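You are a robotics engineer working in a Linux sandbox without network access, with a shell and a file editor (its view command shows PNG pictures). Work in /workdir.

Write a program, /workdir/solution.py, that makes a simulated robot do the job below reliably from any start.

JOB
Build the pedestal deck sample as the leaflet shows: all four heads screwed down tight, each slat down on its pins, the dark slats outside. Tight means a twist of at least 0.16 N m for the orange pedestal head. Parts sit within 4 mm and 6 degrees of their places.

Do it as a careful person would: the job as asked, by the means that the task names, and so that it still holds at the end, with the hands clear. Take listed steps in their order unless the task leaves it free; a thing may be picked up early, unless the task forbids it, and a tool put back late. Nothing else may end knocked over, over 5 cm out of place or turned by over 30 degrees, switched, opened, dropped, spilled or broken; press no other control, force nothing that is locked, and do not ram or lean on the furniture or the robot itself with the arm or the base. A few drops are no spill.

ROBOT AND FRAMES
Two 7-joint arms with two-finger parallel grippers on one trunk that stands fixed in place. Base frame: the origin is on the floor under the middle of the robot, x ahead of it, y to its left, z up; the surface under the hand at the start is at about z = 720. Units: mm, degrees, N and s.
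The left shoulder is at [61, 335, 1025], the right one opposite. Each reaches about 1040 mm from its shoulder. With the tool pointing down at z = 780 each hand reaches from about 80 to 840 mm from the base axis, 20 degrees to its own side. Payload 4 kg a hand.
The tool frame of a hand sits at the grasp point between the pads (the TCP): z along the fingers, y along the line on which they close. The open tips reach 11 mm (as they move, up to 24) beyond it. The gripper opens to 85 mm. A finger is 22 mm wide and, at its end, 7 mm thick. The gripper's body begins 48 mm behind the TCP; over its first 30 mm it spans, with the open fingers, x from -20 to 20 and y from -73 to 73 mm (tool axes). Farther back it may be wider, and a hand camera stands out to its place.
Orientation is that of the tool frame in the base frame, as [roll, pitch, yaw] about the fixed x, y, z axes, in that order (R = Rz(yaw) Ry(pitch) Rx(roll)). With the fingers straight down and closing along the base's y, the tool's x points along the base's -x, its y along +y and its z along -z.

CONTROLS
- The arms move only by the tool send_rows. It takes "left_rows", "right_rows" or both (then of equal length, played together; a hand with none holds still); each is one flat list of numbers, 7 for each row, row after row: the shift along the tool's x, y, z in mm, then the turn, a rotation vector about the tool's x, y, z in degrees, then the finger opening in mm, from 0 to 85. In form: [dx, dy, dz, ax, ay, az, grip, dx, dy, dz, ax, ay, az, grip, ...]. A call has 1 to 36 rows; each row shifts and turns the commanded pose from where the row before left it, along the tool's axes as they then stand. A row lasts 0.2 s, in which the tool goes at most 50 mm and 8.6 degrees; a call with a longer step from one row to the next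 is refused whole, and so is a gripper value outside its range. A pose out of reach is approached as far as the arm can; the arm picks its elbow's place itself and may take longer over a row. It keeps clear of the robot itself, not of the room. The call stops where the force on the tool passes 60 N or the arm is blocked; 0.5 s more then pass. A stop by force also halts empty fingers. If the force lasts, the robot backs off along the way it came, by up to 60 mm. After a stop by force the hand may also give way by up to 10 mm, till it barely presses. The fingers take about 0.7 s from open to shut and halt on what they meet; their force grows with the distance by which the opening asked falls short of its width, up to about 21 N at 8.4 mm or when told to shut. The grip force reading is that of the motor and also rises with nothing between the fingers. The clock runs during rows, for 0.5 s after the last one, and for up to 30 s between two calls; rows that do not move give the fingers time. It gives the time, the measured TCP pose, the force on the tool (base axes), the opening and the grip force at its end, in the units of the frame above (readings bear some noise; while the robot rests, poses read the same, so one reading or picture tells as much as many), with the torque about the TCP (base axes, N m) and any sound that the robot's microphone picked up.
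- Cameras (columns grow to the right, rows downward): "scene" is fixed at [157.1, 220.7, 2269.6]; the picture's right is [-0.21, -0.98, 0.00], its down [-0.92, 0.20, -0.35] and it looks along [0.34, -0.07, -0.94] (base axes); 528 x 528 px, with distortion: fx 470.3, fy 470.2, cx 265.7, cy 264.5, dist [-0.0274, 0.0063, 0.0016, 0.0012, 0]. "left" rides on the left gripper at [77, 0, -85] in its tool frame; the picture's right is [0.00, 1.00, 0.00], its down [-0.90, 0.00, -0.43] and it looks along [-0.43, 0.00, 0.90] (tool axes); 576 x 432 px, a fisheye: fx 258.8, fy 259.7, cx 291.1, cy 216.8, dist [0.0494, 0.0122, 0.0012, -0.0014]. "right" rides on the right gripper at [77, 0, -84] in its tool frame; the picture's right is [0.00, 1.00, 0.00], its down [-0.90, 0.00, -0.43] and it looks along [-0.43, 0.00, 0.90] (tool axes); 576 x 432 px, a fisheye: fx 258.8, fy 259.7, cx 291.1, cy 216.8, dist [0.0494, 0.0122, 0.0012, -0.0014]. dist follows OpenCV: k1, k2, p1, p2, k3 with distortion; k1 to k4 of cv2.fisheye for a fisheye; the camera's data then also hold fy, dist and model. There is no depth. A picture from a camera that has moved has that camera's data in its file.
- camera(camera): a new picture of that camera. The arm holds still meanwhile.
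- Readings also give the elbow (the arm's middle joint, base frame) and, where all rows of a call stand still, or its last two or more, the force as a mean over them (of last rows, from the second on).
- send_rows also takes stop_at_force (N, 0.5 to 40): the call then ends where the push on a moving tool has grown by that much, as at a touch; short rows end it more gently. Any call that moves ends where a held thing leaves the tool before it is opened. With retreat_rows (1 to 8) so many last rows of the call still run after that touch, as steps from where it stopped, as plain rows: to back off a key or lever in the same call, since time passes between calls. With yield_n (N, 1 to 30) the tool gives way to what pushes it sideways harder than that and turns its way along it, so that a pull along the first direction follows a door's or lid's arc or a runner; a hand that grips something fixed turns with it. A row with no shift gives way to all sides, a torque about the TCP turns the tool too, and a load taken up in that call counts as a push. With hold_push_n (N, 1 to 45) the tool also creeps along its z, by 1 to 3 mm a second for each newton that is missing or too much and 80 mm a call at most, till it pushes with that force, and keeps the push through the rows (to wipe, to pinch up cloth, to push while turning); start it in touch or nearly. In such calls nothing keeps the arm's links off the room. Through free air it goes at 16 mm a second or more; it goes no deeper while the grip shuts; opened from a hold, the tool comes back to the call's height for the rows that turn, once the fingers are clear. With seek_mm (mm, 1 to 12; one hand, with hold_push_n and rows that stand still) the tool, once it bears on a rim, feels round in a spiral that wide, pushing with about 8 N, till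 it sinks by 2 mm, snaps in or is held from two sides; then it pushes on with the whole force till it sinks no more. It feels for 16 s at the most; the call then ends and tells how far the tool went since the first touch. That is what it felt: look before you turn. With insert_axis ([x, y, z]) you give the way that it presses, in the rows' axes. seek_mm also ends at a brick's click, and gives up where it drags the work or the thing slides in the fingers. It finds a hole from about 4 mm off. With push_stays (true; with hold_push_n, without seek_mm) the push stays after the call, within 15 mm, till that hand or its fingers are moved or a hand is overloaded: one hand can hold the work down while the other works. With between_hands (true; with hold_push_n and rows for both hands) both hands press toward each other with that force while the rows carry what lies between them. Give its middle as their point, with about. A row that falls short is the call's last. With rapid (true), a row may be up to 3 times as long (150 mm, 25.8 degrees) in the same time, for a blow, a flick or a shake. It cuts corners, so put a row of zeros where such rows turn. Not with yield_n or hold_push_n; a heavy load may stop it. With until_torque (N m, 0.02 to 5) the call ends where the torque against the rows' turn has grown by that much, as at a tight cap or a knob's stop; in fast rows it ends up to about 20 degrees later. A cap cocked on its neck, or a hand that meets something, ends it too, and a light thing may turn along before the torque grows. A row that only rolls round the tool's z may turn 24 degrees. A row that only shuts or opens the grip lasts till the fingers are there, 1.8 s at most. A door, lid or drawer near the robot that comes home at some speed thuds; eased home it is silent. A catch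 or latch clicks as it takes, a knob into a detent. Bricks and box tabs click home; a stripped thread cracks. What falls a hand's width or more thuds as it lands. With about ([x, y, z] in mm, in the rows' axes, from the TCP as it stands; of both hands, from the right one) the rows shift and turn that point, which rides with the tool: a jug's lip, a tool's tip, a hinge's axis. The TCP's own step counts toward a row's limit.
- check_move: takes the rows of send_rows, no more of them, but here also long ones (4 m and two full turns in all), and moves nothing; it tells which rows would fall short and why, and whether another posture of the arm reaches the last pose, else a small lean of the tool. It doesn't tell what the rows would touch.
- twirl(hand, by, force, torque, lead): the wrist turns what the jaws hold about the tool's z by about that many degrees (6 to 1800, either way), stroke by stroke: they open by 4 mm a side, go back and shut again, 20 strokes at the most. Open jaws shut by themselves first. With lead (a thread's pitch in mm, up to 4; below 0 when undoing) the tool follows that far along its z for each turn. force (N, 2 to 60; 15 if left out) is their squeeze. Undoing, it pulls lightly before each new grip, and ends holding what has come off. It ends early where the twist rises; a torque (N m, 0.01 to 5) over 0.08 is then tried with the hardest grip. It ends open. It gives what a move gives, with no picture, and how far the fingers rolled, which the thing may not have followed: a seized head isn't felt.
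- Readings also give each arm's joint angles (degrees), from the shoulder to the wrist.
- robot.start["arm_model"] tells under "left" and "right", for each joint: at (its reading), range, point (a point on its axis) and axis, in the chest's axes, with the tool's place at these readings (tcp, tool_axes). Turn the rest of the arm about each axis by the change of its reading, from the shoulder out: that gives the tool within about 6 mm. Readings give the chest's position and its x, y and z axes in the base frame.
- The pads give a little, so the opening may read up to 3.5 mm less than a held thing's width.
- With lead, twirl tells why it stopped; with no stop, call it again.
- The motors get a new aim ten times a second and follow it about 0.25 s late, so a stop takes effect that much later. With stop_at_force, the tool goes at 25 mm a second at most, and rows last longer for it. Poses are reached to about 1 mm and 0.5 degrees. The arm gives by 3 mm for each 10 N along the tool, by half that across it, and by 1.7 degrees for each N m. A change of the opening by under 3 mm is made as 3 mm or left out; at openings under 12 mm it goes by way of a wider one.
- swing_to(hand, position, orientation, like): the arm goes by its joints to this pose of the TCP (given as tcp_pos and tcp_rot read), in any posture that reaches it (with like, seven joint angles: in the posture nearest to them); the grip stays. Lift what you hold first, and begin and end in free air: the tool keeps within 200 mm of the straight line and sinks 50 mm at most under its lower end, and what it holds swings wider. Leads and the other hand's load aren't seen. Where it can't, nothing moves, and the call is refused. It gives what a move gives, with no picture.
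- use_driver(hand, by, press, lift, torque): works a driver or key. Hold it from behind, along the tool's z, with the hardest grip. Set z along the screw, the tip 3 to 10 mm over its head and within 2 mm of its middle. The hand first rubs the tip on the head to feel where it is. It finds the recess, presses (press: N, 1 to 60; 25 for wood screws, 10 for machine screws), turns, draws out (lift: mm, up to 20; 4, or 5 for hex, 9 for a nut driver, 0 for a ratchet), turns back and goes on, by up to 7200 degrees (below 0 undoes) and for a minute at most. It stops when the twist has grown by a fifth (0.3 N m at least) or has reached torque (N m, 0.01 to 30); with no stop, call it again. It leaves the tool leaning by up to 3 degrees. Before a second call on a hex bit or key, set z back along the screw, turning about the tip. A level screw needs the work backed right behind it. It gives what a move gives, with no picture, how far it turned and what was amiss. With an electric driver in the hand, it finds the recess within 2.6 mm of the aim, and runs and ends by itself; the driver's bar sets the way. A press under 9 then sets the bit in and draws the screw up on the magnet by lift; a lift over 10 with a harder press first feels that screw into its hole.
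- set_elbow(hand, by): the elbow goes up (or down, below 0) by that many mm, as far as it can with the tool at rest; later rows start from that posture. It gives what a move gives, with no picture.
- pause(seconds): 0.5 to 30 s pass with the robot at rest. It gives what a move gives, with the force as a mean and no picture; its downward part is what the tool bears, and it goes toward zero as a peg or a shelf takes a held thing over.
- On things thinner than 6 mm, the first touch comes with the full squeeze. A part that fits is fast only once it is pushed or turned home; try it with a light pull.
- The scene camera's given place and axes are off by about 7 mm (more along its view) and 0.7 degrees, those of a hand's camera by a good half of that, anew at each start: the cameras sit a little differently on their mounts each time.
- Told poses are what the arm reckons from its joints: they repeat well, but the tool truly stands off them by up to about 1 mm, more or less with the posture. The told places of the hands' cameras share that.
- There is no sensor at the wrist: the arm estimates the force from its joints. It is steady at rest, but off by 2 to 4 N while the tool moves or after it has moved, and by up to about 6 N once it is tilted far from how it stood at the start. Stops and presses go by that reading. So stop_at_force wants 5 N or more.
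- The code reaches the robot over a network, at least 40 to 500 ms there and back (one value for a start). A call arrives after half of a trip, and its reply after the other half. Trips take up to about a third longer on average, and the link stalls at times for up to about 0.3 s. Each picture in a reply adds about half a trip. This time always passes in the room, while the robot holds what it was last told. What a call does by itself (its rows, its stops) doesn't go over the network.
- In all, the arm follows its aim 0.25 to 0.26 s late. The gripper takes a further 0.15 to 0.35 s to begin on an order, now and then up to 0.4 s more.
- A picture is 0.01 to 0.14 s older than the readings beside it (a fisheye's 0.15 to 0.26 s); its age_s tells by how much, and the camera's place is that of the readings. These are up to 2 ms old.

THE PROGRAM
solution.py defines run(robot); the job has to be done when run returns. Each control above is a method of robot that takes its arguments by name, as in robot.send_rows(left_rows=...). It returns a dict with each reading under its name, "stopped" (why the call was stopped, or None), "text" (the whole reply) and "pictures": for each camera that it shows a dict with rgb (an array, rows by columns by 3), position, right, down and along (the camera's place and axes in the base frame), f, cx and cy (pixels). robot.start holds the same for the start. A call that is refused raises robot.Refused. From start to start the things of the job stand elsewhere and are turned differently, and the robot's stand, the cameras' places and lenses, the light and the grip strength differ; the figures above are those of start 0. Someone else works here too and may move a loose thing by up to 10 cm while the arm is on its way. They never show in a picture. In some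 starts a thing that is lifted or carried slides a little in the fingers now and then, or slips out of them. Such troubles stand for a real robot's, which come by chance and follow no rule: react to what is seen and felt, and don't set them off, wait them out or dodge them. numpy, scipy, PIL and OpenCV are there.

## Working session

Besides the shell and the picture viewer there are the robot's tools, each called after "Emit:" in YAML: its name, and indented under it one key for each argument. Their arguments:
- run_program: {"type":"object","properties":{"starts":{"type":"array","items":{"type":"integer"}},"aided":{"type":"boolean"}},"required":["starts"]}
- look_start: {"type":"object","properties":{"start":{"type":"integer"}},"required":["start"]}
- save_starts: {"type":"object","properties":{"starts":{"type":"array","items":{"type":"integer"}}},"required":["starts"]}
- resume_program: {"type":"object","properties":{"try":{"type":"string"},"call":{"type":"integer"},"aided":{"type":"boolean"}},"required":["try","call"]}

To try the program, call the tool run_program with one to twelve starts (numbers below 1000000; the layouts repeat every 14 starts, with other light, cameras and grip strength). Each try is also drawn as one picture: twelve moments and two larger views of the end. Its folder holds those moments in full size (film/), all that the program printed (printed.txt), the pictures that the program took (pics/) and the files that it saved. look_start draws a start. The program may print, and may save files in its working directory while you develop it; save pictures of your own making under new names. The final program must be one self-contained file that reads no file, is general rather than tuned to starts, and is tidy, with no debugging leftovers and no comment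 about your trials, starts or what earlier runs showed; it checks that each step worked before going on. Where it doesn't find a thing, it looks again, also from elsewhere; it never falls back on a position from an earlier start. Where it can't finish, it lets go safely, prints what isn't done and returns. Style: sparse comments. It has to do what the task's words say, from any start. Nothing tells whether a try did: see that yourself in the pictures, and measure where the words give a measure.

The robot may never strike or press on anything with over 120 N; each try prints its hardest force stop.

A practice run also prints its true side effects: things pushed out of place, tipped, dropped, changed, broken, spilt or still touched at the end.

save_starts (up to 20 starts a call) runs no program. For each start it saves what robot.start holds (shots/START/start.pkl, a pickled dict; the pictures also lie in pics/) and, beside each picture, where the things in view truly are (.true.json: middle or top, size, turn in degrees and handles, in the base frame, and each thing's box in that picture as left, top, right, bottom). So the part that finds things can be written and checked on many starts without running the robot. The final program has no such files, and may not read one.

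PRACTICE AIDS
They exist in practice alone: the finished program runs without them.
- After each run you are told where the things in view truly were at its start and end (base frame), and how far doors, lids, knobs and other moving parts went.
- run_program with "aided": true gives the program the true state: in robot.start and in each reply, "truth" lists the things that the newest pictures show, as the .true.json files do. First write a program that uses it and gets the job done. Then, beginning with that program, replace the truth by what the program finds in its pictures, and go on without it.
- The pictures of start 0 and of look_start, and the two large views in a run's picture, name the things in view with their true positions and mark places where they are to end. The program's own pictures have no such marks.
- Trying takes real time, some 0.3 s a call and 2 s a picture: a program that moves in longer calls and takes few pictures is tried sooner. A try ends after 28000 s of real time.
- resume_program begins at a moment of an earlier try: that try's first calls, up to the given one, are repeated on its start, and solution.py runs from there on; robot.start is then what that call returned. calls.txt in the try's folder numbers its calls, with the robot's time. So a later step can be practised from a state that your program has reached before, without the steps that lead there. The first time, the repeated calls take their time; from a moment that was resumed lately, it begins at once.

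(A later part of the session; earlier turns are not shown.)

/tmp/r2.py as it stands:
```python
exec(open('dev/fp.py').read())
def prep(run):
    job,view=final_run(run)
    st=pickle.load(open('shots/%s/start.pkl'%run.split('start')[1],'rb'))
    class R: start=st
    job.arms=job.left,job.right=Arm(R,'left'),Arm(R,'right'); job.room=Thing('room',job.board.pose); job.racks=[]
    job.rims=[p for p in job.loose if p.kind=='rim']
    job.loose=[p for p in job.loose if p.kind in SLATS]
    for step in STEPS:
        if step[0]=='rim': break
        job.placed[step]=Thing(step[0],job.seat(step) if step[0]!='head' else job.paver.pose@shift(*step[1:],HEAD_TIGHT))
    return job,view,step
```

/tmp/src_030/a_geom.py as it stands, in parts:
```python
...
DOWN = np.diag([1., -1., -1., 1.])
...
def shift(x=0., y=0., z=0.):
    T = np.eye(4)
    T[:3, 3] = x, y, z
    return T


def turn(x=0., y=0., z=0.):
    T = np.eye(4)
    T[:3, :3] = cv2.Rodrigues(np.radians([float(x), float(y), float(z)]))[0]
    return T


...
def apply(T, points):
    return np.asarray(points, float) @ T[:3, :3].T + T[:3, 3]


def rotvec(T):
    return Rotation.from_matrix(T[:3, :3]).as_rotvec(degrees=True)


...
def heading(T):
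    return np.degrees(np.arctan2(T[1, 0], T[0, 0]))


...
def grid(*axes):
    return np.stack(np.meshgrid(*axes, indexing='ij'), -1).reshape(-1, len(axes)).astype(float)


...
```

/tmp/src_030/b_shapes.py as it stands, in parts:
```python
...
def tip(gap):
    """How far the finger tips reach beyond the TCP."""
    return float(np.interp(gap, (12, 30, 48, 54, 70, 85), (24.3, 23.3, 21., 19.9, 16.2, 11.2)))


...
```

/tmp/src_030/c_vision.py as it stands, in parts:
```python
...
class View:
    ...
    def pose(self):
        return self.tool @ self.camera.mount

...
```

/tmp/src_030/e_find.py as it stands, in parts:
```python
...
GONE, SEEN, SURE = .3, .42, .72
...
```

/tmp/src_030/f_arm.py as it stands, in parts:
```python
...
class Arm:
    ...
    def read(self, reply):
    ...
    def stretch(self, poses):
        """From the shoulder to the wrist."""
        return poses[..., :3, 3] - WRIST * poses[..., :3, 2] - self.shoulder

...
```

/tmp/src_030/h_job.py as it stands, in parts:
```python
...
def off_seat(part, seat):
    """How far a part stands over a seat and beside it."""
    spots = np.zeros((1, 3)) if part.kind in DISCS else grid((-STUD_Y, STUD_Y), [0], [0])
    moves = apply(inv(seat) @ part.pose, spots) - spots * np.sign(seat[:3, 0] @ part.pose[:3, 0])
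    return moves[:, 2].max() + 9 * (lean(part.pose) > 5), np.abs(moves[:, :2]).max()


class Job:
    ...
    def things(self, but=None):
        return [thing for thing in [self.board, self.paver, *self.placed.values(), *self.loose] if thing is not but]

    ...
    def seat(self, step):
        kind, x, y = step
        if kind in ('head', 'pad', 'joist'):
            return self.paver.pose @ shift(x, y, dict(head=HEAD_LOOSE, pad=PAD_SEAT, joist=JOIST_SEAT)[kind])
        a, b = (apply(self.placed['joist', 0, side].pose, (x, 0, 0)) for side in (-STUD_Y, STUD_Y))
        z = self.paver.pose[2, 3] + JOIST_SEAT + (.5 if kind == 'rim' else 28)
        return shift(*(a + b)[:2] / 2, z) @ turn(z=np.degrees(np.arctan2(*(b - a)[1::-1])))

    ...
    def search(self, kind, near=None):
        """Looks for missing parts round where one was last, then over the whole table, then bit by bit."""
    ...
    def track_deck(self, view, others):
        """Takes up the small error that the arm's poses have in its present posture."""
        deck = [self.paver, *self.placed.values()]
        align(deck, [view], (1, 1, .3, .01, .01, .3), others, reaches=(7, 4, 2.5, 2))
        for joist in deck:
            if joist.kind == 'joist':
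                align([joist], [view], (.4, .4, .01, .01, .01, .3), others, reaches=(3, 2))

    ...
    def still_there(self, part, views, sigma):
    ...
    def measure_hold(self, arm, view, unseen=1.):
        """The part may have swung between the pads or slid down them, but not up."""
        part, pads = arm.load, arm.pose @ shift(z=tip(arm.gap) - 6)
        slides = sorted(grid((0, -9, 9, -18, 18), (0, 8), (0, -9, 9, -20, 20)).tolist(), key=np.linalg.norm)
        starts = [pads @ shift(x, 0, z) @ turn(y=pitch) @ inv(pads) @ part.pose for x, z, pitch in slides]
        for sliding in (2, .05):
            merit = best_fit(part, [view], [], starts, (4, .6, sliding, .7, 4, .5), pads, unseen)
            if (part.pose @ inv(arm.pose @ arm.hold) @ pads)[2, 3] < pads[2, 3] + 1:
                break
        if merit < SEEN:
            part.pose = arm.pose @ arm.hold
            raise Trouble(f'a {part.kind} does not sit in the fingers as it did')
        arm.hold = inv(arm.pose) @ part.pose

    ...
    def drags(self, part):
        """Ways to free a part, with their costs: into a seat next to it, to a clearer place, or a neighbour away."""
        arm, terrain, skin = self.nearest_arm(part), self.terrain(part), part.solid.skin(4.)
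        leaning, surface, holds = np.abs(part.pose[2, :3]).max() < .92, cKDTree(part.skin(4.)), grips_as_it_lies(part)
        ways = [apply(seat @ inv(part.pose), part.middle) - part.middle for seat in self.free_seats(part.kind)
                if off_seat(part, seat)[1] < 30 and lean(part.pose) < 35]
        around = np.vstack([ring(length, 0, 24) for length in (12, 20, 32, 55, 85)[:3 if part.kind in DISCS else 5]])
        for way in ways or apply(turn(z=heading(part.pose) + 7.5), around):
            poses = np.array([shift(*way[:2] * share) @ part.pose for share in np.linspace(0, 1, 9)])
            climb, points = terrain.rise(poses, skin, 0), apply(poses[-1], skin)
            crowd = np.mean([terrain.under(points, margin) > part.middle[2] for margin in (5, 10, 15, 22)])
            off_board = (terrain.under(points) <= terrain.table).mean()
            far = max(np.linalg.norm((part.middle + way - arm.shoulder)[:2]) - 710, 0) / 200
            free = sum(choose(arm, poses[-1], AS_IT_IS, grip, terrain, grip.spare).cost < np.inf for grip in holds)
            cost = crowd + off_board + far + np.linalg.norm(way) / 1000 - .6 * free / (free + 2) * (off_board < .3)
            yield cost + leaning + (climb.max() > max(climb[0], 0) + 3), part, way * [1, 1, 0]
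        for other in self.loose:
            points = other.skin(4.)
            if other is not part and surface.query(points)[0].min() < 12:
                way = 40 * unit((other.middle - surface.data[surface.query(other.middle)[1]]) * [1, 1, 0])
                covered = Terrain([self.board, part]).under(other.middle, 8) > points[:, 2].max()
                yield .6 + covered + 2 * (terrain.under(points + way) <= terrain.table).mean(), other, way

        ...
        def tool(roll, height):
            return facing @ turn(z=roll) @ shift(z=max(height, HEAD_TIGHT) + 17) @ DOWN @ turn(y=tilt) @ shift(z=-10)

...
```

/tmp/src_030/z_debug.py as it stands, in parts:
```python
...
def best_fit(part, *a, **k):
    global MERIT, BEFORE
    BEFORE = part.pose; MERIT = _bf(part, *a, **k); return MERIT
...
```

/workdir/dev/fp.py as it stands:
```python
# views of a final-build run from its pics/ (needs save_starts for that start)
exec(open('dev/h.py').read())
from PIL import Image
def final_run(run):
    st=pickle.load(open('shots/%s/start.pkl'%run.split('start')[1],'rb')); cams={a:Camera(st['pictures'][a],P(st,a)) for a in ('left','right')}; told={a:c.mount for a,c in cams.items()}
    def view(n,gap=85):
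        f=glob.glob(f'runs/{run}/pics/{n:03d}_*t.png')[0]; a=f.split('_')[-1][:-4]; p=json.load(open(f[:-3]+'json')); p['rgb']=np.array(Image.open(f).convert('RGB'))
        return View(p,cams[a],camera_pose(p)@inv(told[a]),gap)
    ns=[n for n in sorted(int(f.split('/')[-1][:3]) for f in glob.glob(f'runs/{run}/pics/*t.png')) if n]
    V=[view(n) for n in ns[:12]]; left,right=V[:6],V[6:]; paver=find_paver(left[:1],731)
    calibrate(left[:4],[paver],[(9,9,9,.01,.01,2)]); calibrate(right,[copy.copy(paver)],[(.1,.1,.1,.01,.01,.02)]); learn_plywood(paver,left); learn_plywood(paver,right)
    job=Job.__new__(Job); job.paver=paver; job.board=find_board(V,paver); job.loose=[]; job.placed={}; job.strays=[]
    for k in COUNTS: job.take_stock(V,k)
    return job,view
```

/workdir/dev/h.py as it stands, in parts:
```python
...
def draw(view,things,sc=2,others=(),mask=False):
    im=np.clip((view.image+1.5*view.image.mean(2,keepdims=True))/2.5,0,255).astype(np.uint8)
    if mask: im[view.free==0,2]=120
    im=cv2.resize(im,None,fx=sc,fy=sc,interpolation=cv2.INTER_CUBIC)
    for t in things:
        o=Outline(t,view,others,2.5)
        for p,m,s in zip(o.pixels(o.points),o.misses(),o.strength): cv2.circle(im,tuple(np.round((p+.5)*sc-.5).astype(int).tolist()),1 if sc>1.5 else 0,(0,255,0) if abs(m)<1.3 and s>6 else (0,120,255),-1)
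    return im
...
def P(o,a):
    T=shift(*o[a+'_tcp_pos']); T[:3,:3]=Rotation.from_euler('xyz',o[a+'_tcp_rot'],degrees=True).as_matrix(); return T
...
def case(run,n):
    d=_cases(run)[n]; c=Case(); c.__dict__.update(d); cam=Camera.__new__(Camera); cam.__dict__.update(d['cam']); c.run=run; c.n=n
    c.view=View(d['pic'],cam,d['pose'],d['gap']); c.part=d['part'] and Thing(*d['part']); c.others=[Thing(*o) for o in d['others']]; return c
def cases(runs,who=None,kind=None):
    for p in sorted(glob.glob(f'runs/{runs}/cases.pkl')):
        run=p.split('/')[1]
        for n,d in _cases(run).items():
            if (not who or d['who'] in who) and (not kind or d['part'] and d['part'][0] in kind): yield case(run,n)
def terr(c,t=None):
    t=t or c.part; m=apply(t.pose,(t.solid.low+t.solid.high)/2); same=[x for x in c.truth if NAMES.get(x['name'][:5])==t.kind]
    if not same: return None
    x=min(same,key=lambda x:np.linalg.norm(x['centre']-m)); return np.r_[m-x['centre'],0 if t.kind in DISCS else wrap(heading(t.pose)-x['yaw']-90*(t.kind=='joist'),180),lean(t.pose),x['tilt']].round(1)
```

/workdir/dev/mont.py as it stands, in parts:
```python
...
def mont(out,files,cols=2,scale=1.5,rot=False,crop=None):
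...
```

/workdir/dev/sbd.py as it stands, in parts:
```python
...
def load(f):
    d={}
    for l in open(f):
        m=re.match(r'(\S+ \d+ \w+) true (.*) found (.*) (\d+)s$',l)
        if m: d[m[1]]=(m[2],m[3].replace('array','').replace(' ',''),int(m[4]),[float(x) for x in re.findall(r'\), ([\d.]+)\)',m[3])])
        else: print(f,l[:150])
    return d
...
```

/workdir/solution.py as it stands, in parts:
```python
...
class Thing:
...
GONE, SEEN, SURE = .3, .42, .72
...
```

View /tmp/m1.png

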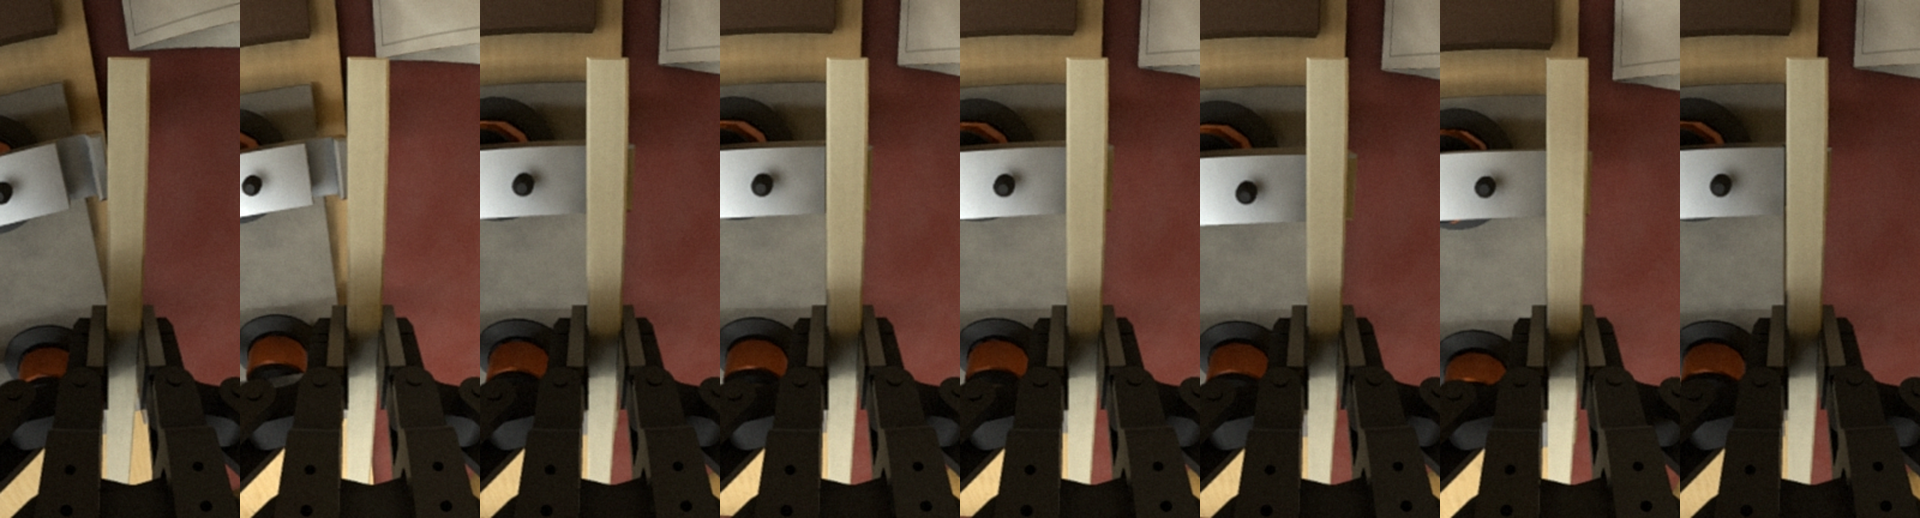

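```bash
cd /workdir; grep -n "cases" -B3 -A12 src/z_debug.py | cut -c1-260 | head -50; cat > /tmp/r5.py <<'E'
exec(open('dev/h.py').read())
import multiprocessing as mp
C=[c for r in ('014*','015*','016*','017*','021*','012*','013*') for c in cases(r,('insert',),('rim',)) if c.truth]
print(len(C))
def hold(c,sx,sp):
    part=copy.copy(c.part); tool=c.view.tool; pads=tool@shift(z=tip(c.gap)-6); p0=part.pose
    slides = sorted(grid((0, -9, 9, -18, 18), (0, 8), (0, -9, 9, -20, 20)).tolist(), key=np.linalg.norm)
    starts = [pads @ shift(x, 0, z) @ turn(y=pitch) @ inv(pads) @ part.pose for x, z, pitch in slides]
    for sliding in (2,.05):
        merit=best_fit(part,[c.view],[],starts,(sx,.6,sliding,.7,sp,.5),pads,0)
        if (part.pose@inv(p0)@pads)[2,3]<pads[2,3]+1: break
    return part,merit
def e(c,part):
    t=terr(c,part); 
    if t is None: return None
    return np.array([t[:3]@part.pose[:3,0],t[2],np.degrees(np.arcsin(part.pose[2,0]))])
def job(i):
    c=C[i]; t=terr(c)
    if t is None: return ''
    s='%s %d prior %s lean %.1f tilt %.0f'%(c.run,c.n,e(c,c.part).round(1),t[4],t[5])
    for sx,sp in ((4,4),(1,1),(.5,1)):
        p,m=hold(c,sx,sp); s+=' | %s %.2f'%(e(c,p).round(1),m)
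    return s
with mp.Pool(4) as P: print('\n'.join(P.map(job,range(len(C)))))
E
OMP_NUM_THREADS=1 timeout 200 python3 /tmp/r5.py
```

```text
bash: 12143 Killed                     OMP_NUM_THREADS=1 timeout 200 python3 /tmp/r5.py
```

```bash
cd /workdir; nproc; free -g | head -2; du -ch runs/*/cases.pkl | tail -1; cat > /tmp/r6.py <<'E'
import pickle,glob
out=[]
for p in sorted(glob.glob('runs/*/cases.pkl')):
    run=p.split('/')[1]
    if run<'012': continue
    for n,d in pickle.load(open(p,'rb')).items():
        if d['who']=='insert' and d['part'] and d['part'][0]=='rim' and d.get('truth'): out.append((run,n,d))
print(len(out)); pickle.dump(out,open('/tmp/rimcases.pkl','wb'))
E
python3 /tmp/r6.py
python3 - <<'E'
s=open('/tmp/r5.py').read()
a=s.index('C=[c for'); b=s.index('print(len(C))')
s=s[:a]+'''RC=pickle.load(open('/tmp/rimcases.pkl','rb')); D=collections.defaultdict(dict)
for r,n,d in RC: D[r][n]=d
_cases=lambda r:D[r]
C=[case(r,n) for r,n,d in RC]
'''+s[b:]
open('/tmp/r5.py','w').write(s.replace('mp.Pool(4)','mp.Pool(2)'))
E
OMP_NUM_THREADS=1 timeout 200 python3 /tmp/r5.py
```

```text
2
               total        used        free      shared  buff/cache   available
Mem:               3           0           3           0           0           3
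3.9G	total
72
72
012_start0 402 prior [ 1.1 -0.6  0.2] lean 6.1 tilt 6 | [-0.5 -1.   1.6] 0.83 | [0.1 0.  0.1] 0.83 | [ 0.6 -0.2 -0.3] 0.82
012_start0 417 prior [-1.2 -0.9 -0.2] lean 0.2 tilt 0 | [ 0.4  0.1 -2.5] 0.83 | [-0.5 -1.1  0.4] 0.84 | [-0.7 -1.3  0.6] 0.79
012_start0 419 prior [-0.3 -0.2 -0.1] lean 0.2 tilt 0 | [-0.5 -0.6  2. ] 0.84 | [ 0.1 -0.4  0.4] 0.84 | [-0.  -0.6  0.6] 0.84
012_start0 421 prior [-0.1  0.   0.2] lean 0.3 tilt 1 | [-0.1 -0.4  2. ] 0.84 | [ 0.4 -0.2  0.8] 0.84 | [ 0.3 -0.4  1. ] 0.84
012_start13 376 prior [-0.5 -1.3  0.2] lean 6.9 tilt 7 | [ 0.3 -1.4  1.8] 0.84 | [ 0.6 -1.5  0.8] 0.84 | [-0.1 -5.8  8.9] 0.57
012_start13 380 prior [ 0.2 -2.1 -0.1] lean 7.0 tilt 7 | [ 0.  -2.3  1.4] 0.84 | [ 0.5 -2.3  0.4] 0.84 | [ 0.4 -2.4  0.5] 0.84
012_start13 384 prior [ 0.8 -1.   0.1] lean 6.3 tilt 6 | [ 0.6 -1.5  1.8] 0.81 | [ 1.  -1.3  0.5] 0.84 | [ 1.  -1.3  0.6] 0.84
012_start13 386 prior [ 0.3 -1.   0.4] lean 6.0 tilt 6 | [ 1.4 -0.2 -1.3] 0.84 | [ 0.9 -1.   0.4] 0.84 | [ 0.6 -0.6  0.6] 0.84
012_start13 388 prior [1.3 0.5 0. ] lean 2.7 tilt 4 | [1.3 0.4 1. ] 0.84 | [1.4 1.2 0.2] 0.83 | [1.3 1.3 0.4] 0.84
012_start13 392 prior [1.7 0.7 0.3] lean 0.3 tilt 5 | [-15.9  -6.5  -9.7] 0.06 | [-17.  -20.8  20.6] 0.03 | [-15.4 -12.7  21. ] 0.03
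012_start13 407 prior [-0.4 -1.  -0.2] lean 0.3 tilt 0 | [ 3.1 -0.2 -0.7] 0.83 | [  2.4 -13.4   9.1] 0.72 | [ 6.2  6.3 -9.1] 0.72
012_start13 409 prior [ 7.6 -3.9  0.3] lean 0.3 tilt 4 | [ 7.2 -4.2  1.8] 0.67 | [ 7.6 -3.1  0.7] 0.66 | [ 7.8 -4.1  1. ] 0.66
012_start13 411 prior [ 7.5 -4.3  0.2] lean 0.3 tilt 4 | [ 7.5 -4.3  1.7] 0.81 | [ 8.1 -4.3  0.8] 0.78 | [ 7.8 -4.6  1.1] 0.72
013_start0 9 prior [-0.5 -0.2 -0.1] lean 7.1 tilt 7 | [-0.2 -0.4  1.8] 0.84 | [ 0.3 -0.6  0.7] 0.84 | [ 0.1 -0.8  1.1] 0.84
013_start0 13 prior [-0.1 -0.4  0. ] lean 7.1 tilt 7 | [-0.2 -0.6  1.9] 0.84 | [ 0.3 -0.6  0.6] 0.84 | [ 0.3 -0.8  0.9] 0.84
013_start0 17 prior [-0.6 -0.1  0.1] lean 6.8 tilt 7 | [-0.7 -0.3  1.8] 0.84 | [-0.2 -0.4  0.7] 0.84 | [-0.3 -0.5  0.9] 0.84
013_start0 21 prior [-0.   0.1 -0.3] lean 7.0 tilt 7 | [-0.2 -0.2  1.8] 0.84 | [ 0.4 -0.2  0.3] 0.84 | [ 0.3 -0.3  0.5] 0.84
013_start0 36 prior [-0.5 -1.4  0.1] lean 0.1 tilt 0 | [ 1.2 -0.6 -1.9] 0.83 | [ 0.5 -1.6  0. ] 0.83 | [ 0.1 -1.9  1.2] 0.84
014_start30 377 prior [ 0.9 -1.  -0.1] lean 6.1 tilt 7 | [ 0.5 -2.3  2.6] 0.85 | [ 0.3 -1.3  0.7] 0.82 | [ 0.4 -1.5  0.7] 0.78
014_start30 411 prior [ 0.5 -0.1  0. ] lean 0.1 tilt 0 | [-0.  -0.5  1.9] 0.85 | [ 0.3 -0.3  0.5] 0.84 | [0.2 0.3 0.3] 0.84
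014_start33 388 prior [-0.2 -1.2  0. ] lean 6.8 tilt 7 | [-0.5 -1.8  2.2] 0.84 | [ 0.2 -1.5  0.6] 0.84 | [ 0.1 -1.6  0.8] 0.84
014_start33 425 prior [-0.7 -0.8 -0.2] lean 0.2 tilt 0 | [ 0.8 -0.4 -2.1] 0.81 | [-0.1 -1.1 -0.2] 0.77 | [-0.4 -0.8  0. ] 0.75
014_start34 440 prior [-0.3  0.1  0.3] lean 6.0 tilt 6 | [-0.4 -0.2  1.6] 0.85 | [-0.6  0.8  0.7] 0.85 | [-0.5  0.2  0.9] 0.85
014_start34 455 prior [-0.2 -0.2  0.3] lean 0.3 tilt 0 | [ 1.1  0.9 -2.1] 0.83 | [ 0.2 -0.3  0.1] 0.83 | [-0.3  0.5  0.4] 0.83
014_start37 365 prior [ 0.1 -1.4 -0.3] lean 7.2 tilt 8 | [ 0.4 -1.7  1.3] 0.84 | [ 0.6 -1.6  0.3] 0.84 | [ 0.5 -1.8  0.5] 0.84
014_start37 383 prior [-0.5 -0.6  0.2] lean 0.2 tilt 1 | [ 0.6  0.3 -1.9] 0.84 | [-0.  -0.6  0.1] 0.84 | [-0.3 -0.   0.5] 0.79
014_start38 368 prior [ 0.2 -0.9 -0.1] lean 7.1 tilt 7 | [-0.1 -1.1  1.7] 0.84 | [ 0.5 -1.2  0.5] 0.84 | [ 0.4 -1.3  0.7] 0.84
014_start38 383 prior [ 0.8 -0.6 -0.1] lean 0.2 tilt 1 | [ 2.3  0.1 -2.7] 0.84 | [ 1.2 -0.9  0.5] 0.84 | [ 1.1 -1.   0.6] 0.84
017_start13 414 prior [ 0.8 -1.   0.2] lean 5.9 tilt 6 | [ 0.3 -2.1  2.9] 0.84 | [ 1.2 -1.1  0.5] 0.83 | [ 1.1 -1.3  0.8] 0.83
017_start13 447 prior [-0.5 -0.7 -0.2] lean 0.3 tilt 0 | [ 0.5 -0.4 -0.9] 0.84 | [ 0.3 -0.6 -0.2] 0.84 | [-0.  -6.9  8.4] 0.43
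017_start43 404 prior [-0.1 -0.5 -0.1] lean 13.1 tilt 13 | [-0.7 -0.9  1.7] 0.84 | [ 0.1 -0.7  0.3] 0.83 | [ 0.1 -0.7  0.3] 0.83
017_start43 419 prior [-0.6  2.6 -0.3] lean 0.3 tilt 3 | [ 0.8  3.4 -1.2] 0.82 | [0.  2.9 0. ] 0.82 | [-0.4  2.9  0.4] 0.82
017_start43 421 prior [ 1.2  4.2 -0.3] lean 0.4 tilt 4 | [ 1.5  4.7 -0.9] 0.81 | [ 1.3  4.2 -0.3] 0.82 | [ 1.3  4.2 -0.3] 0.82
017_start45 459 prior [ 1.3 -0.9  0.1] lean 5.9 tilt 6 | [-0.  -1.3  1.9] 0.83 | [ 1.2 -1.1  0.3] 0.81 | [ 1.2 -1.   0.2] 0.81
017_start45 480 prior [-0.3  4.3 -0.1] lean 0.2 tilt 3 | [ 1.3  4.1 -0.7] 0.83 | [0.9 3.8 0. ] 0.83 | [0.3 3.9 0.6] 0.78
017_start46 410 prior [ 0.5 -0.8  0.1] lean 7.1 tilt 7 | [ 0.3 -1.1  2. ] 0.84 | [ 0.9 -1.   0.7] 0.84 | [ 0.8 -1.2  0.9] 0.84
017_start46 425 prior [ 0.3 -0.6  0.4] lean 0.4 tilt 1 | [ 1.6  0.1 -1.6] 0.83 | [ 1.  -1.   0.2] 0.83 | [0.4 0.1 0.5] 0.79
017_start46 427 prior [ 2.  -0.1  0. ] lean 0.1 tilt 2 | [ 2.3  0.  -0.4] 0.83 | [ 2.2 -0.3 -0. ] 0.83 | [ 2.2 -0.3 -0. ] 0.83
017_start48 399 prior [-0.5 -0.2 -0.1] lean 6.8 tilt 7 | [-0.6 -0.4  1.6] 0.84 | [-0.  -0.5  0.6] 0.84 | [-0.1 -0.6  0.8] 0.84
017_start48 414 prior [-0.3 -0.1  0. ] lean 0.3 tilt 1 | [ 1.3  0.8 -2.6] 0.83 | [ 0.3 -0.5 -0.2] 0.83 | [-0.2  0.3  0.1] 0.80
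017_start63 388 prior [ 0.3 -0.1 -0.1] lean 6.1 tilt 6 | [-0.  -0.3  1.4] 0.83 | [ 0.6 -0.2  0.3] 0.83 | [ 0.6 -0.4  0.5] 0.83
017_start63 409 prior [-0.4  1.2  0. ] lean 0.1 tilt 2 | [ 0.8  1.6 -1.5] 0.84 | [ 0.6  0.7 -0.1] 0.84 | [0.1 1.2 0.2] 0.83
017_start64 440 prior [ 1.  -0.3  0. ] lean 6.0 tilt 6 | [-0.5 -0.8  1.2] 0.83 | [ 0.   0.1 -0.1] 0.83 | [ 0.5 -0.2 -0.5] 0.82
017_start64 461 prior [ 0.3 -0.5  0.2] lean 0.2 tilt 0 | [ 0.1 -0.6  1.3] 0.84 | [0.1 0.4 0.4] 0.84 | [0.2 0.3 0.4] 0.84
017_start66 386 prior [-0.6  0.5  0.1] lean 7.2 tilt 7 | [-0.5  0.1  1.8] 0.85 | [-0.2  0.2  0.6] 0.84 | [-0.2  0.1  0.8] 0.84
017_start66 401 prior [0.2 0.1 0. ] lean 0.2 tilt 0 | [ 1.   1.  -2.1] 0.84 | [ 0.5  0.1 -0. ] 0.84 | [0.1 0.9 0.3] 0.84
017_start67 409 prior [-1.5 -1.1 -0.3] lean 6.2 tilt 6 | [-1.5 -1.3  1. ] 0.83 | [-1.3 -0.3  0. ] 0.83 | [-1.1 -1.4  0.4] 0.83
017_start67 430 prior [-1.  -1.1  0.1] lean 0.3 tilt 0 | [-0. -0. -2.] 0.84 | [-0.9 -0.6  0.3] 0.84 | [-0.9 -0.5  0.4] 0.84
021_start70 479 prior [ 1.   0.5 -0.1] lean 5.7 tilt 6 | [ 1.  -0.1  1.5] 0.85 | [0.7 1.1 0.5] 0.85 | [0.8 0.5 0.7] 0.83
021_start70 546 prior [ 0.2  0.  -0.1] lean 0.2 tilt 0 | [ 0.3 -0.5  1.6] 0.85 | [ 0.3 -0.2  0.3] 0.85 | [0.1 0.7 0.2] 0.85
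021_start71 649 prior [ 0.4 -0.6 -0.1] lean 13.9 tilt 14 | [ 0.4 -0.7  0.9] 0.79 | [0.2 0.1 0.3] 0.79 | [ 0.3 -0.3  0.5] 0.79
021_start71 716 prior [0.5 0.1 0.1] lean 0.1 tilt 0 | [ 1.3  0.5 -2.1] 0.84 | [ 0.9 -0.4 -0.1] 0.85 | [0.7 0.1 0. ] 0.77
021_start71 718 prior [ 1.1  0.  -0.2] lean 0.3 tilt 2 | [ 1.3 -0.1 -0.5] 0.84 | [ 1.3 -0.4 -0.2] 0.84 | [ 1.2 -0.3 -0.2] 0.84
021_start72 473 prior [-0.1  0.4  0.2] lean 6.1 tilt 6 | [-0.4  0.4  1.4] 0.82 | [-0.6  1.   0.7] 0.82 | [-0.4  0.2  0.9] 0.85
021_start72 584 prior [-0.3  0.6  0.1] lean 0.1 tilt 0 | [ 0.3  1.3 -2.5] 0.85 | [ 0.3 -0.5 -0.3] 0.85 | [0.  0.3 0.7] 0.85
021_start73 524 prior [ 1.1 -0.   0.2] lean 6.8 tilt 7 | [ 2.2 -7.9  2.1] 0.54 | [ 1.9 -6.1  0.7] 0.53 | [ 1.7 -5.6  0.9] 0.47
021_start73 526 prior [ 2.  -8.   0.2] lean 6.7 tilt 7 | [ 2.  -7.4  0.3] 0.55 | [ 2.  -7.4  0.2] 0.56 | [ 2.  -7.4  0.2] 0.55
021_start73 530 prior [ 1.3 -7.5 -0.1] lean 6.7 tilt 7 | [ 1.2 -6.8 -0.3] 0.70 | [ 1.2 -7.  -0.2] 0.69 | [ 1.3 -7.1 -0.2] 0.69
021_start73 534 prior [ 1.  -6.5 -0.5] lean 7.2 tilt 7 | [  2.  -11.3   0.3] 0.67 | [  1.9 -11.8   0.3] 0.67 | [  1.5 -11.    0.6] 0.59
021_start73 536 prior [  1.7 -10.8  -0.1] lean 7.1 tilt 7 | [  1.4 -24.   11.5] 0.61 | [  1.6 -10.9   0.3] 0.57 | [  1.7 -10.9   0.2] 0.58
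021_start73 538 prior [  1.9 -24.6  -0.1] lean 6.1 tilt 15 | [  2.  -23.9  -1. ] 0.68 | [  2.  -24.6  -0.2] 0.69 | [  2.  -24.5  -0.3] 0.69
021_start74 484 prior [ 0.5  0.6 -0. ] lean 6.0 tilt 6 | [-0.2  0.5  1.2] 0.84 | [-0.4  1.2  0.6] 0.85 | [-0.1 -0.   0.9] 0.84
021_start74 563 prior [0.4 4.  0. ] lean 0.1 tilt 3 | [ 0.1  4.2 -1.6] 0.85 | [ 0.3  2.8 -0.3] 0.85 | [ 0.3  2.8 -0.3] 0.85
021_start74 567 prior [-0.1  4.6  0. ] lean 0.1 tilt 5 | [0.  4.1 0.1] 0.85 | [-0.1  4.3  0.1] 0.85 | [-0.1  4.3  0. ] 0.85
021_start76 505 prior [-0.5  3.   0.1] lean 6.1 tilt 7 | [-0.8  1.9  3.1] 0.83 | [0.3 2.8 0.7] 0.82 | [0.2 2.5 1.2] 0.83
021_start76 572 prior [0.  2.5 0. ] lean 0.1 tilt 2 | [0.4 1.7 2.2] 0.85 | [0.4 2.2 0.7] 0.85 | [0.4 2.1 0.8] 0.85
021_start77 539 prior [ 2.7  0.1 -0.2] lean 5.7 tilt 6 | [ 0.5  0.9 -3.2] 0.85 | [ 1.2 -2.3 -0.6] 0.85 | [ 1.  -4.1 -9.5] 0.57
021_start77 541 prior [0.3 1.4 0. ] lean 6.3 tilt 7 | [-0.7  1.1 -0.1] 0.85 | [-0.6  0.5  0.1] 0.85 | [-0.4 -0.3  0.2] 0.85
021_start77 608 prior [0.7 0.2 0.1] lean 0.3 tilt 0 | [ 0.2 -0.2  1.4] 0.85 | [0.1 0.6 0.3] 0.85 | [0.3 0.2 0.3] 0.85
021_start79 472 prior [ 0.7 -0.1  0.1] lean 6.1 tilt 6 | [ 0.5 -0.1  1.4] 0.86 | [ 0.5 -0.4  0.8] 0.83 | [ 0.5 -0.1  0.8] 0.85
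021_start79 533 prior [0.1 0.4 0. ] lean 0.0 tilt 0 | [-0.6  0.4  1.1] 0.80 | [-0.6  0.9  0.3] 0.79 | [-0.4  0.2  0.2] 0.82
021_start80 477 prior [ 1.4 -0.6 -0. ] lean 5.9 tilt 6 | [ 0.7 -1.1  1.6] 0.84 | [1.1 0.1 0.1] 0.83 | [ 1.2  0.1 -0. ] 0.83
```

```bash
cd /workdir; python3 - <<'E'
import glob,re
for f in sorted(glob.glob('runs/0[12]*/dbg.txt')):
    if f<'runs/014': continue
    L=open(f).read().split('\n')
    for i,l in enumerate(L):
        if re.search(r'insert .*rim',l) or ('insert' in l and any('rim' in x for x in L[max(i-12,0):i]) and not any(k in x for x in L[max(i-12,0):i] for k in ('sand','joist','walnut'))):
            j=max(k for k in range(i) if 'measure_hold' in L[k]); 
            s=[x for x in L[j:i] if ' to [' in x]
            ins=[x for x in L[i:i+6] if 'inspect' in x]
            lean=re.search(r'lean (\S+)',L[j]).group(1)
            m=re.search(r'to \[(.*?)\] err \[(.*?)\].*F (\[.*?\])',s[1]); to=[float(v) for v in m.group(1).split()]; er=[float(v) for v in m.group(2).split()]
            print(f[5:-8],'x',round(to[0]),'lean',lean,'short',er[2],m.group(3),'STOP' in s[1], re.sub(r'np.float64','',ins[0])[18:60] if ins else '')
E
```

```text
014_start30 x 798 lean 6.4 short 2.2 [-0.2, -1.4, 3.3] False t [3.2 1.7] merit 0.90 moved [0.7 1.  2.4]
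014_start30 x 574 lean 1.9 short 1.4 [-1.1, 0.3, 2.0] False ct [1.9 0.7] merit 0.88 moved [ 0.6 -0.1  
014_start33 x 797 lean 7.3 short 4.0 [-0.9, 0.5, 4.0] False t [3.4 0.5] merit 0.80 moved [ 0.4 -1.2  2
014_start33 x 575 lean 2.1 short 1.3 [0.2, 0.2, 2.5] False ct [1.3 0.5] merit 0.87 moved [0.5 0.2 1.1
014_start34 x 798 lean 6.2 short 2.4 [0.3, 0.4, 2.8] True ct [2.1 1.2] merit 0.88 moved [-0.1  1.8  Traceback (most recent call last):
  File "<stdin>", line 11, in <module>
IndexError: list index out of range
```

```bash
cd /workdir; python3 - <<'E'
import glob,re
for f in sorted(glob.glob('runs/0[12]*/dbg.txt')):
    if f<'runs/014': continue
    L=open(f).read().split('\n')
    for i,l in enumerate(L):
        if ' insert' in l:
            j=max(k for k in range(i) if 'measure_hold' in L[k]); 
            if ' rim ' not in L[j]: continue
            s=[x for x in L[j:i] if ' to [' in x]
            if len(s)<2: continue
            ins=[x for x in L[i:i+6] if 'inspect' in x]
            lean=re.search(r'lean (\S+)',L[j]).group(1)
            m=re.search(r'to \[(.*?)\] err \[(.*?)\].*F (\[.*?\])',s[1]); to=[float(v) for v in m.group(1).split()]; er=[float(v) for v in m.group(2).split()]
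            print(f[5:-8],'x',round(to[0]),'z',round(to[2]),'lean',lean,'short',er[2],'STOP'*('STOP' in s[1]), re.search(r'\[.*?\]',ins[0]).group(0) if ins else '')
E
```

```text
014_start30 x 798 z 842 lean 6.4 short 2.2  [3.2 1.7]
014_start30 x 574 z 843 lean 1.9 short 1.4  [1.9 0.7]
014_start33 x 797 z 844 lean 7.3 short 4.0  [3.4 0.5]
014_start33 x 575 z 845 lean 2.1 short 1.3  [1.3 0.5]
014_start34 x 798 z 844 lean 6.2 short 2.4 STOP [2.1 1.2]
014_start38 x 797 z 844 lean 7.4 short 4.6 STOP [2.1 0.5]
014_start38 x 575 z 846 lean 2.7 short 1.8  [1.9 1. ]
017_start0 x 798 z 844 lean 7.9 short 5.3 STOP [2.4 1.9]
017_start0 x 575 z 844 lean 0.7 short -0.1  [1.  1.1]
017_start13 x 798 z 843 lean 6.6 short 3.3  [3.1 0.7]
017_start13 x 574 z 844 lean 0.9 short -0.1  [1.  0.5]
017_start43 x 839 z 843 lean 13.2 short 10.0 STOP [1.4 0.8]
017_start43 x 620 z 845 lean 1.0 short 10.4 STOP [1.1 0.7]
017_start45 x 798 z 844 lean 6.2 short 2.5  [3.2 0.6]
017_start45 x 574 z 845 lean 0.7 short 2.0  [0.9 0.4]
017_start46 x 797 z 844 lean 7.4 short 9.0 STOP [2.2 0.7]
017_start46 x 574 z 841 lean 0.4 short 4.4 STOP [1.8 1.1]
017_start48 x 797 z 845 lean 7.0 short 5.5 STOP [1.4 1.1]
017_start48 x 575 z 846 lean 2.6 short 0.8  [0.9 1.1]
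017_start63 x 797 z 844 lean 6.2 short 2.1  [2.3 0.6]
017_start63 x 573 z 847 lean 1.5 short 3.8 STOP [0.6 0.5]
017_start64 x 798 z 843 lean 6.1 short 2.0  [3.4 1.1]
017_start64 x 574 z 843 lean 1.3 short 1.0  [1.6 0.6]
017_start65 x 798 z 844 lean 7.5 short 4.0  [2.8 0.7]
017_start65 x 575 z 844 lean 1.9 short 1.0  [0.8 0.5]
017_start66 x 797 z 845 lean 7.5 short 4.9 STOP [1.3 0.8]
017_start66 x 575 z 847 lean 2.1 short 1.5  [1. 0.]
017_start67 x 798 z 844 lean 6.3 short 2.1  [2.6 0.7]
017_start67 x 574 z 843 lean 2.0 short 2.3  [1.7 0.3]
019_start12 x 796 z 845 lean 8.3 short 5.1  [2.4 1.7]
021_start70 x 799 z 843 lean 5.9 short 2.0  [3.1 0.5]
021_start70 x 575 z 844 lean 1.6 short 1.8  [2.4 0.8]
021_start71 x 844 z 843 lean 13.9 short 9.7 STOP [2.3 0.9]
021_start71 x 626 z 845 lean 0.6 short 2.1  [1.6 0.7]
021_start72 x 800 z 843 lean 6.2 short 1.9  [1.9 1.3]
021_start72 x 576 z 845 lean 2.5 short 1.7  [1.8 0.5]
021_start73 x 797 z 860 lean 6.1 short 0.7  [inf inf]
021_start74 x 798 z 843 lean 6.2 short 2.8  [2.5 0.7]
021_start74 x 575 z 846 lean 0.2 short 9.6 STOP [1.4 0.8]
021_start75 x 799 z 844 lean 6.3 short 2.6 STOP [2.  0.6]
021_start75 x 574 z 844 lean 1.7 short 1.4  [1.2 0.4]
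021_start76 x 798 z 844 lean 6.8 short 2.4  [2.5 1. ]
021_start76 x 574 z 844 lean 2.2 short 1.9  [1.8 1.1]
021_start77 x 798 z 845 lean 6.3 short 0.8  [2.5 0.4]
021_start77 x 573 z 844 lean 1.4 short 1.4  [1.9 0.4]
021_start79 x 798 z 844 lean 6.3 short 8.0 STOP [1.7 1.2]
021_start79 x 574 z 843 lean 1.1 short 1.9  [1.9 0.5]
021_start80 x 799 z 845 lean 6.1 short 1.3  [1.7 0.8]
021_start83 x 798 z 845 lean 6.2 short 4.9  [2.1 0.8]
021_start83 x 576 z 845 lean 0.4 short 2.3 STOP [1.3 0.5]
025_start70 x 798 z 854 lean 6.0 short 5.7 STOP [2.7 1. ]
025_start73 x 801 z 844 lean 8.2 short 4.2  [1.4 1. ]
```

```bash
cd /workdir; grep -n "^SURE\|^SEEN\|GONE" solution.py | head -3; python3 - <<'E'
s=open('/tmp/r5.py').read()
s=s[:s.index('def job(i)')]+'''
C=[c for c in C if (t:=terr(c)) is not None and abs(t[4]-t[5])<.9 and np.abs(t[:3]).max()<1.6][::2]
print(len(C))
def new(c,sig):
    part=copy.copy(c.part); pads=c.view.tool@shift(z=tip(c.gap)-6)
    m=best_fit(part,[c.view],[],[part.pose],sig,pads,0)
    return (part,1) if m>SURE else (hold(c,4,4)[0],0)
def job(pert):
    R=[]
    for c0 in C:
        c=copy.copy(c0); pads=c.view.tool@shift(z=tip(c.gap)-6); c.part=Thing('rim',pads@inv(shift(pert[0],0,pert[1])@turn(y=pert[2]))@inv(pads)@c0.part.pose)
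        R.append([np.r_[e(c,p),f] for p,f in ((hold(c,4,4)[0],0),new(c,(1,.6,1,.7,1,.5)),new(c,(1.5,.6,.5,.7,1,.5)))])
    R=np.array(R); return '%s '%(pert,)+' | '.join('rms %s max %.1f stiff %.1f'%(np.sqrt((R[:,k,:3]**2).mean(0)).round(1),np.abs(R[:,k,0]).max(),R[:,k,3].mean()) for k in range(3))
with mp.Pool(2) as P: print('\\n'.join(P.map(job,[(0,0,0),(2,0,0),(-2,0,0),(5,0,0),(-5,0,0),(0,3,0),(0,6,0),(0,0,4),(0,0,-4),(0,0,9),(0,0,-9),(0,3,5),(0,3,-5)])))
'''
open('/tmp/r7.py','w').write(s)
E
OMP_NUM_THREADS=1 timeout 280 python3 /tmp/r7.py
```

```text
610:GONE, SEEN, SURE = .3, .42, .72
1436:            if best_fit(copy.copy(part), views, others, [part.pose], (1.5, 1, .3, .2, .2, .5), unseen=1) < GONE:
72
25
(0, 0, 0) rms [0.6 0.9 1.8] max 1.4 stiff 0.0 | rms [0.5 0.7 0.5] max 1.1 stiff 1.0 | rms [0.5 0.8 0.5] max 1.2 stiff 1.0
(2, 0, 0) rms [0.6 1.4 2. ] max 1.2 stiff 0.0 | rms [0.4 1.  1.2] max 1.1 stiff 0.8 | rms [0.5 0.9 0.7] max 1.1 stiff 1.0
(-2, 0, 0) rms [0.6 1.7 1.8] max 1.3 stiff 0.0 | rms [0.7 1.6 0.6] max 1.5 stiff 0.9 | rms [0.6 1.6 0.5] max 1.4 stiff 1.0
(5, 0, 0) rms [1.2 6.7 4. ] max 2.4 stiff 0.0 | rms [1.2 6.7 4. ] max 2.4 stiff 0.0 | rms [1.2 6.7 4. ] max 2.4 stiff 0.0
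(-5, 0, 0) rms [1.5 7.5 3.8] max 2.8 stiff 0.0 | rms [1.5 7.5 3.8] max 2.8 stiff 0.0 | rms [1.5 7.5 3.8] max 2.8 stiff 0.0
(0, 3, 0) rms [0.8 2.8 1.1] max 1.6 stiff 0.0 | rms [0.7 2.6 0.2] max 1.6 stiff 1.0 | rms [0.8 2.7 0.4] max 1.7 stiff 0.9
(0, 6, 0) rms [1.4 5.6 1.8] max 1.9 stiff 0.0 | rms [1.5 5.  0.6] max 2.5 stiff 0.9 | rms [1.6 5.4 0.7] max 2.6 stiff 0.8
(0, 0, 4) rms [0.7 1.4 2.1] max 1.5 stiff 0.0 | rms [0.9 1.9 3. ] max 1.8 stiff 0.8 | rms [1.  1.7 3. ] max 2.1 stiff 0.7
(0, 0, -4) rms [0.7 2.8 2.7] max 2.4 stiff 0.0 | rms [0.7 3.3 3.6] max 2.4 stiff 1.0 | rms [0.7 3.2 3.7] max 2.4 stiff 1.0
(0, 0, 9) rms [0.9 2.6 2.9] max 1.9 stiff 0.0 | rms [0.9 2.4 3.8] max 1.9 stiff 0.1 | rms [0.9 2.2 3.6] max 1.9 stiff 0.1
(0, 0, -9) rms [0.6 4.1 4.4] max 1.4 stiff 0.0 | rms [0.7 4.6 5.3] max 1.5 stiff 0.2 | rms [0.7 4.5 5.2] max 1.7 stiff 0.2
(0, 3, 5) rms [0.7 4.2 2.8] max 1.4 stiff 0.0 | rms [0.5 5.2 4. ] max 1.1 stiff 0.9 | rms [0.6 5.  4.2] max 1.2 stiff 0.8
(0, 3, -5) rms [0.9 2.  1.5] max 1.8 stiff 0.0 | rms [1.1 2.  3.1] max 1.8 stiff 0.5 | rms [1.2 1.9 3.1] max 2.2 stiff 0.4
```

```bash
cd /workdir; python3 - <<'E'
p='src/h_job.py'; s=open(p).read()
old=s[s.index("        for sliding in (2, .05):\n"):s.index("        if merit < SEEN:\n            part.pose = arm.pose @ arm.hold")]
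new='''        # A rim is seen edge-on, where a swing and a slide cancel out; so a fit that changes little comes first.
        merit = best_fit(part, [view], [], starts[:1], (1.5, .6, .5, .7, 1, .5), pads, unseen)
        for sliding in () if part.kind == 'rim' and merit > SURE else (2, .05):
            merit = best_fit(part, [view], [], starts, (4, .6, sliding, .7, 4, .5), pads, unseen)
            if (part.pose @ inv(arm.pose @ arm.hold) @ pads)[2, 3] < pads[2, 3] + 1:
                break
'''
s=s.replace(old,new)
old='''                if off_seat(part, seat)[1] < 30 and lean(part.pose) < 35]
'''
new=old+'''        if part.kind == 'rim':
            # The fingers give before it follows them; it drops in as its notches pass over the joists.
            ways = [way + 5 * np.sign(way[:2] @ part.pose[:2, 0]) * part.pose[:3, 0] for way in ways]
'''
assert s.count(old)==1
open(p,'w').write(s.replace(old,new))
E
grep -n "def tell_sides" -A22 src/*.py | cut -c1-160
cat > /tmp/r8.py <<'E'
exec(open('/tmp/r2.py').read())
for run,pk,ins in (('030_start126',(463,465),(469,471)),('030_start130',(524,526),(531,533,535,539,543,547,551,555,557,559))):
    job,view,step=prep(run)
    part=min(job.rims,key=lambda p:np.linalg.norm(p.middle-view(pk[1]).tool[:3,3])); job.loose+=job.rims
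    for n,s in zip(pk,(3,1)):
        v=view(n,28); job.still_there(part,[v],s)
    hold=inv(v.tool)@part.pose; print(run,'grip',inv(hold)[:3,3],rotvec(inv(hold)@DOWN))
    arm=job.left; arm.load=part; arm.hold=hold; arm.gap=11
    for n in ins:
        v=view(n,11); arm.pose=v.tool; part.pose=arm.pose@arm.hold
        pads=arm.pose@shift(z=tip(11)-6); m=best_fit(copy.copy(part),[v],[],[part.pose],(1.5,.6,.5,.7,1,.5),pads,0)
        job.measure_hold(arm,v,0); job.track_deck(v,job.things()); seat=job.seat(step)
        print(n,'%.2f'%m,'grip',inv(arm.hold)[:3,3],rotvec(inv(arm.hold)@DOWN),'pad level in seat',apply(inv(seat)@part.pose,(0,0,33)),'seat',seat[:3,3])
E
python3 /tmp/r8.py
```

```text
src/e_find.py:190:def tell_sides(part, views, known=True):
src/e_find.py-191-    """Only its holes tell a slat's underside."""
src/e_find.py-192-    flip = shift(z=19.5) @ turn(x=180)
src/e_find.py-193-    if part.kind in SLATS:
src/e_find.py-194-        if not known and part.pose[2, 2] < 0:
src/e_find.py-195-            part.pose = part.pose @ flip
src/e_find.py-196-        if max(hole_contrast(part, view) for view in views) > .25:
src/e_find.py-197-            part.pose = part.pose @ flip
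src/e_find.py-198-
src/e_find.py-199-
src/e_find.py-200-def tell_top(part, views, others):
src/e_find.py-201-    """Turns the part onto the side that its pins or notches bear out, and sinks none of them into the ground."""
src/e_find.py-202-    def evidence(trial):
src/e_find.py-203-        align([trial], views, (2, 2, 2, 3, 3, 3), others, shift(*trial.middle), reaches=(5, 3, 2))
src/e_find.py-204-        hits, weights = edge_hits(trial, views, others)
src/e_find.py-205-        sunk = any(other.distance(trial.skin(3.)).min() < -4 for other in others if other.kind not in COUNTS)
src/e_find.py-206-        return not sunk, (hits - .4) @ (weights.sum(1) if part.kind in DISCS else weights[:, 0])
src/e_find.py-207-
src/e_find.py-208-    if len(sides := other_sides(part.kind)) > 1:
src/e_find.py-209-        part.pose = max((Thing(part.kind, part.pose @ side) for side in sides), key=evidence).pose
src/e_find.py-210-
src/e_find.py-211-
src/e_find.py-212-def best_fit(part, views, others, starts, sigma, frame=None, unseen=0.):
030_start126 grip [26.95  0.76 47.03] [ -0.12 -14.97   0.19]
469 0.83 grip [26.25  0.36 46.92] [ -0.03 -15.18   0.04] pad level in seat [ 0.81  3.93 69.46] seat [799.98 182.14 795.18]
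471 0.83 grip [26.09  0.26 46.92] [ -0.   -15.35  -0.01] pad level in seat [ 3.93  3.24 63.15] seat [800.24 181.99 795.42]
030_start130 grip [29.3   1.19 49.34] [ 0.2  -7.64  0.18]
531 0.84 grip [28.93  0.76 49.36] [ 0.37 -7.86  0.39] pad level in seat [ 2.16  7.66 71.36] seat [803.21 184.42 794.63]
533 0.78 grip [29.21  0.35 49.32] [ 0.47 -7.44  0.24] pad level in seat [ 1.37  4.48 67.63] seat [803.52 184.29 794.93]
535 0.78 grip [29.48  0.35 49.34] [ 0.5  -7.39  0.43] pad level in seat [-4.66  4.09 70.65] seat [800.86 187.09 794.45]
539 0.71 grip [30.87  0.14 49.47] [ 0.58 -4.83  0.56] pad level in seat [-2.49  0.62 82.7 ] seat [800.76 186.64 793.94]
543 0.63 grip [27.13  0.12 55.43] [ 0.56 -8.79  0.35] pad level in seat [ 0.79  5.7  63.64] seat [800.46 186.42 794.25]
547 0.65 grip [34.58 -0.   63.88] [0.5  7.19 0.42] pad level in seat [ 1.02  2.76 48.25] seat [800.5  186.64 793.98]
551 0.64 grip [34.17 -0.04 63.85] [0.51 6.06 0.44] pad level in seat [ 1.31  3.64 49.44] seat [800.37 186.66 793.69]
555 0.70 grip [33.79 -0.1  63.8 ] [0.51 5.38 0.48] pad level in seat [ 3.89  4.31 47.86] seat [800.43 185.3  793.66]
557 0.63 grip [33.6  -0.05 63.82] [0.51 5.   0.47] pad level in seat [ 0.79  3.58 46.05] seat [800.49 185.35 793.91]
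559 0.71 grip [33.29 -0.11 63.66] [0.51 4.72 0.51] pad level in seat [ 0.28  1.96 47.63] seat [800.17 185.21 793.4 ]
```

```bash
cd /workdir; cat > /tmp/r9.py <<'E'
exec(open('/tmp/r2.py').read())
job,view,step=prep('030_start130')
ims=[]
for n in (522,531,533,535,539,543):
    v=view(n,11); job.track_deck(v,job.things()); print(n,v.tool[:3,3],heading(v.tool),np.linalg.norm(job.left.stretch(v.tool)),job.paver.pose[:3,3],heading(job.paver.pose))
    ims.append(draw(v,[job.paver]+[j for j in job.placed.values() if j.kind=='joist'],1,job.things()))
mont('/tmp/m1.png',ims,cols=3,scale=1)
E
python3 /tmp/r9.py; python3 - <<'E'
import glob
ns=sorted(int(f.split('/')[-1][:3]) for f in glob.glob('/workdir/runs/030_start130/pics/*t.png'))[2:]
L=open('/workdir/runs/030_start130/calls.txt').read().strip().split('\n'); k=0; last=0
for l in L:
    t=float(l.split()[1]); c='camera' in l
    if k<len(ns) and 526<=ns[k]<=573: print(l.split()[0],round(t-last,1),('PIC %d\n'%ns[k]) if c else '',end='; ')
    k+=c; last=t
E
```

```text
522 [689.   170.27 883.83] -0.2343433176714448 670.5665748928851 [688.65 185.97 730.29] -0.2506467943535285
531 [794.02 157.64 882.2 ] -91.25163583993918 726.0006736489942 [689.12 184.9  731.06] -0.25373391458266764
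533 [797.2  155.33 876.51] -90.46838726610214 723.8177768703556 [689.32 184.74 731.49] -0.2703425045987857
535 [799.88 213.66 877.29] 80.86596658676625 724.3990972431716 [686.79 186.06 731.  ] 0.26456552237271885
539 [800.82 216.57 889.76] 85.31904207087399 724.2413320912677 [686.36 185.46 730.42] 0.3361582820000026
543 [792.38 217.7  875.16] 90.718368353 726.0943575024545 [686.14 185.44 730.68] 0.3684591690352176
473 3.6 ; 474 0.1 PIC 526
; 475 1.6 ; 476 1.6 ; 477 5.5 ; 478 0.1 PIC 531
; 479 1.3 ; 480 0.1 PIC 533
; 481 5.3 ; 482 0.0 PIC 535
; 483 1.3 ; 484 1.2 ; 485 1.0 ; 486 0.1 PIC 539
; 487 1.7 ; 488 2.5 ; 489 0.9 ; 490 0.1 PIC 543
; 491 1.4 ; 492 2.2 ; 493 1.0 ; 494 0.0 PIC 547
; 495 1.5 ; 496 2.3 ; 497 1.0 ; 498 0.0 PIC 551
; 499 1.6 ; 500 2.6 ; 501 0.9 ; 502 0.1 PIC 555
; 503 1.4 ; 504 0.0 PIC 557
; 505 1.6 ; 506 0.0 PIC 559
; 507 1.2 ; 508 3.0 ; 509 1.4 ; 510 1.1 ; 511 1.4 ; 512 1.2 ; 513 0.0 PIC 566
; 514 5.7 ; 515 1.6 ; 516 2.8 ; 517 1.3 ; 518 1.4 ; 519 0.1 PIC 573
; 
```

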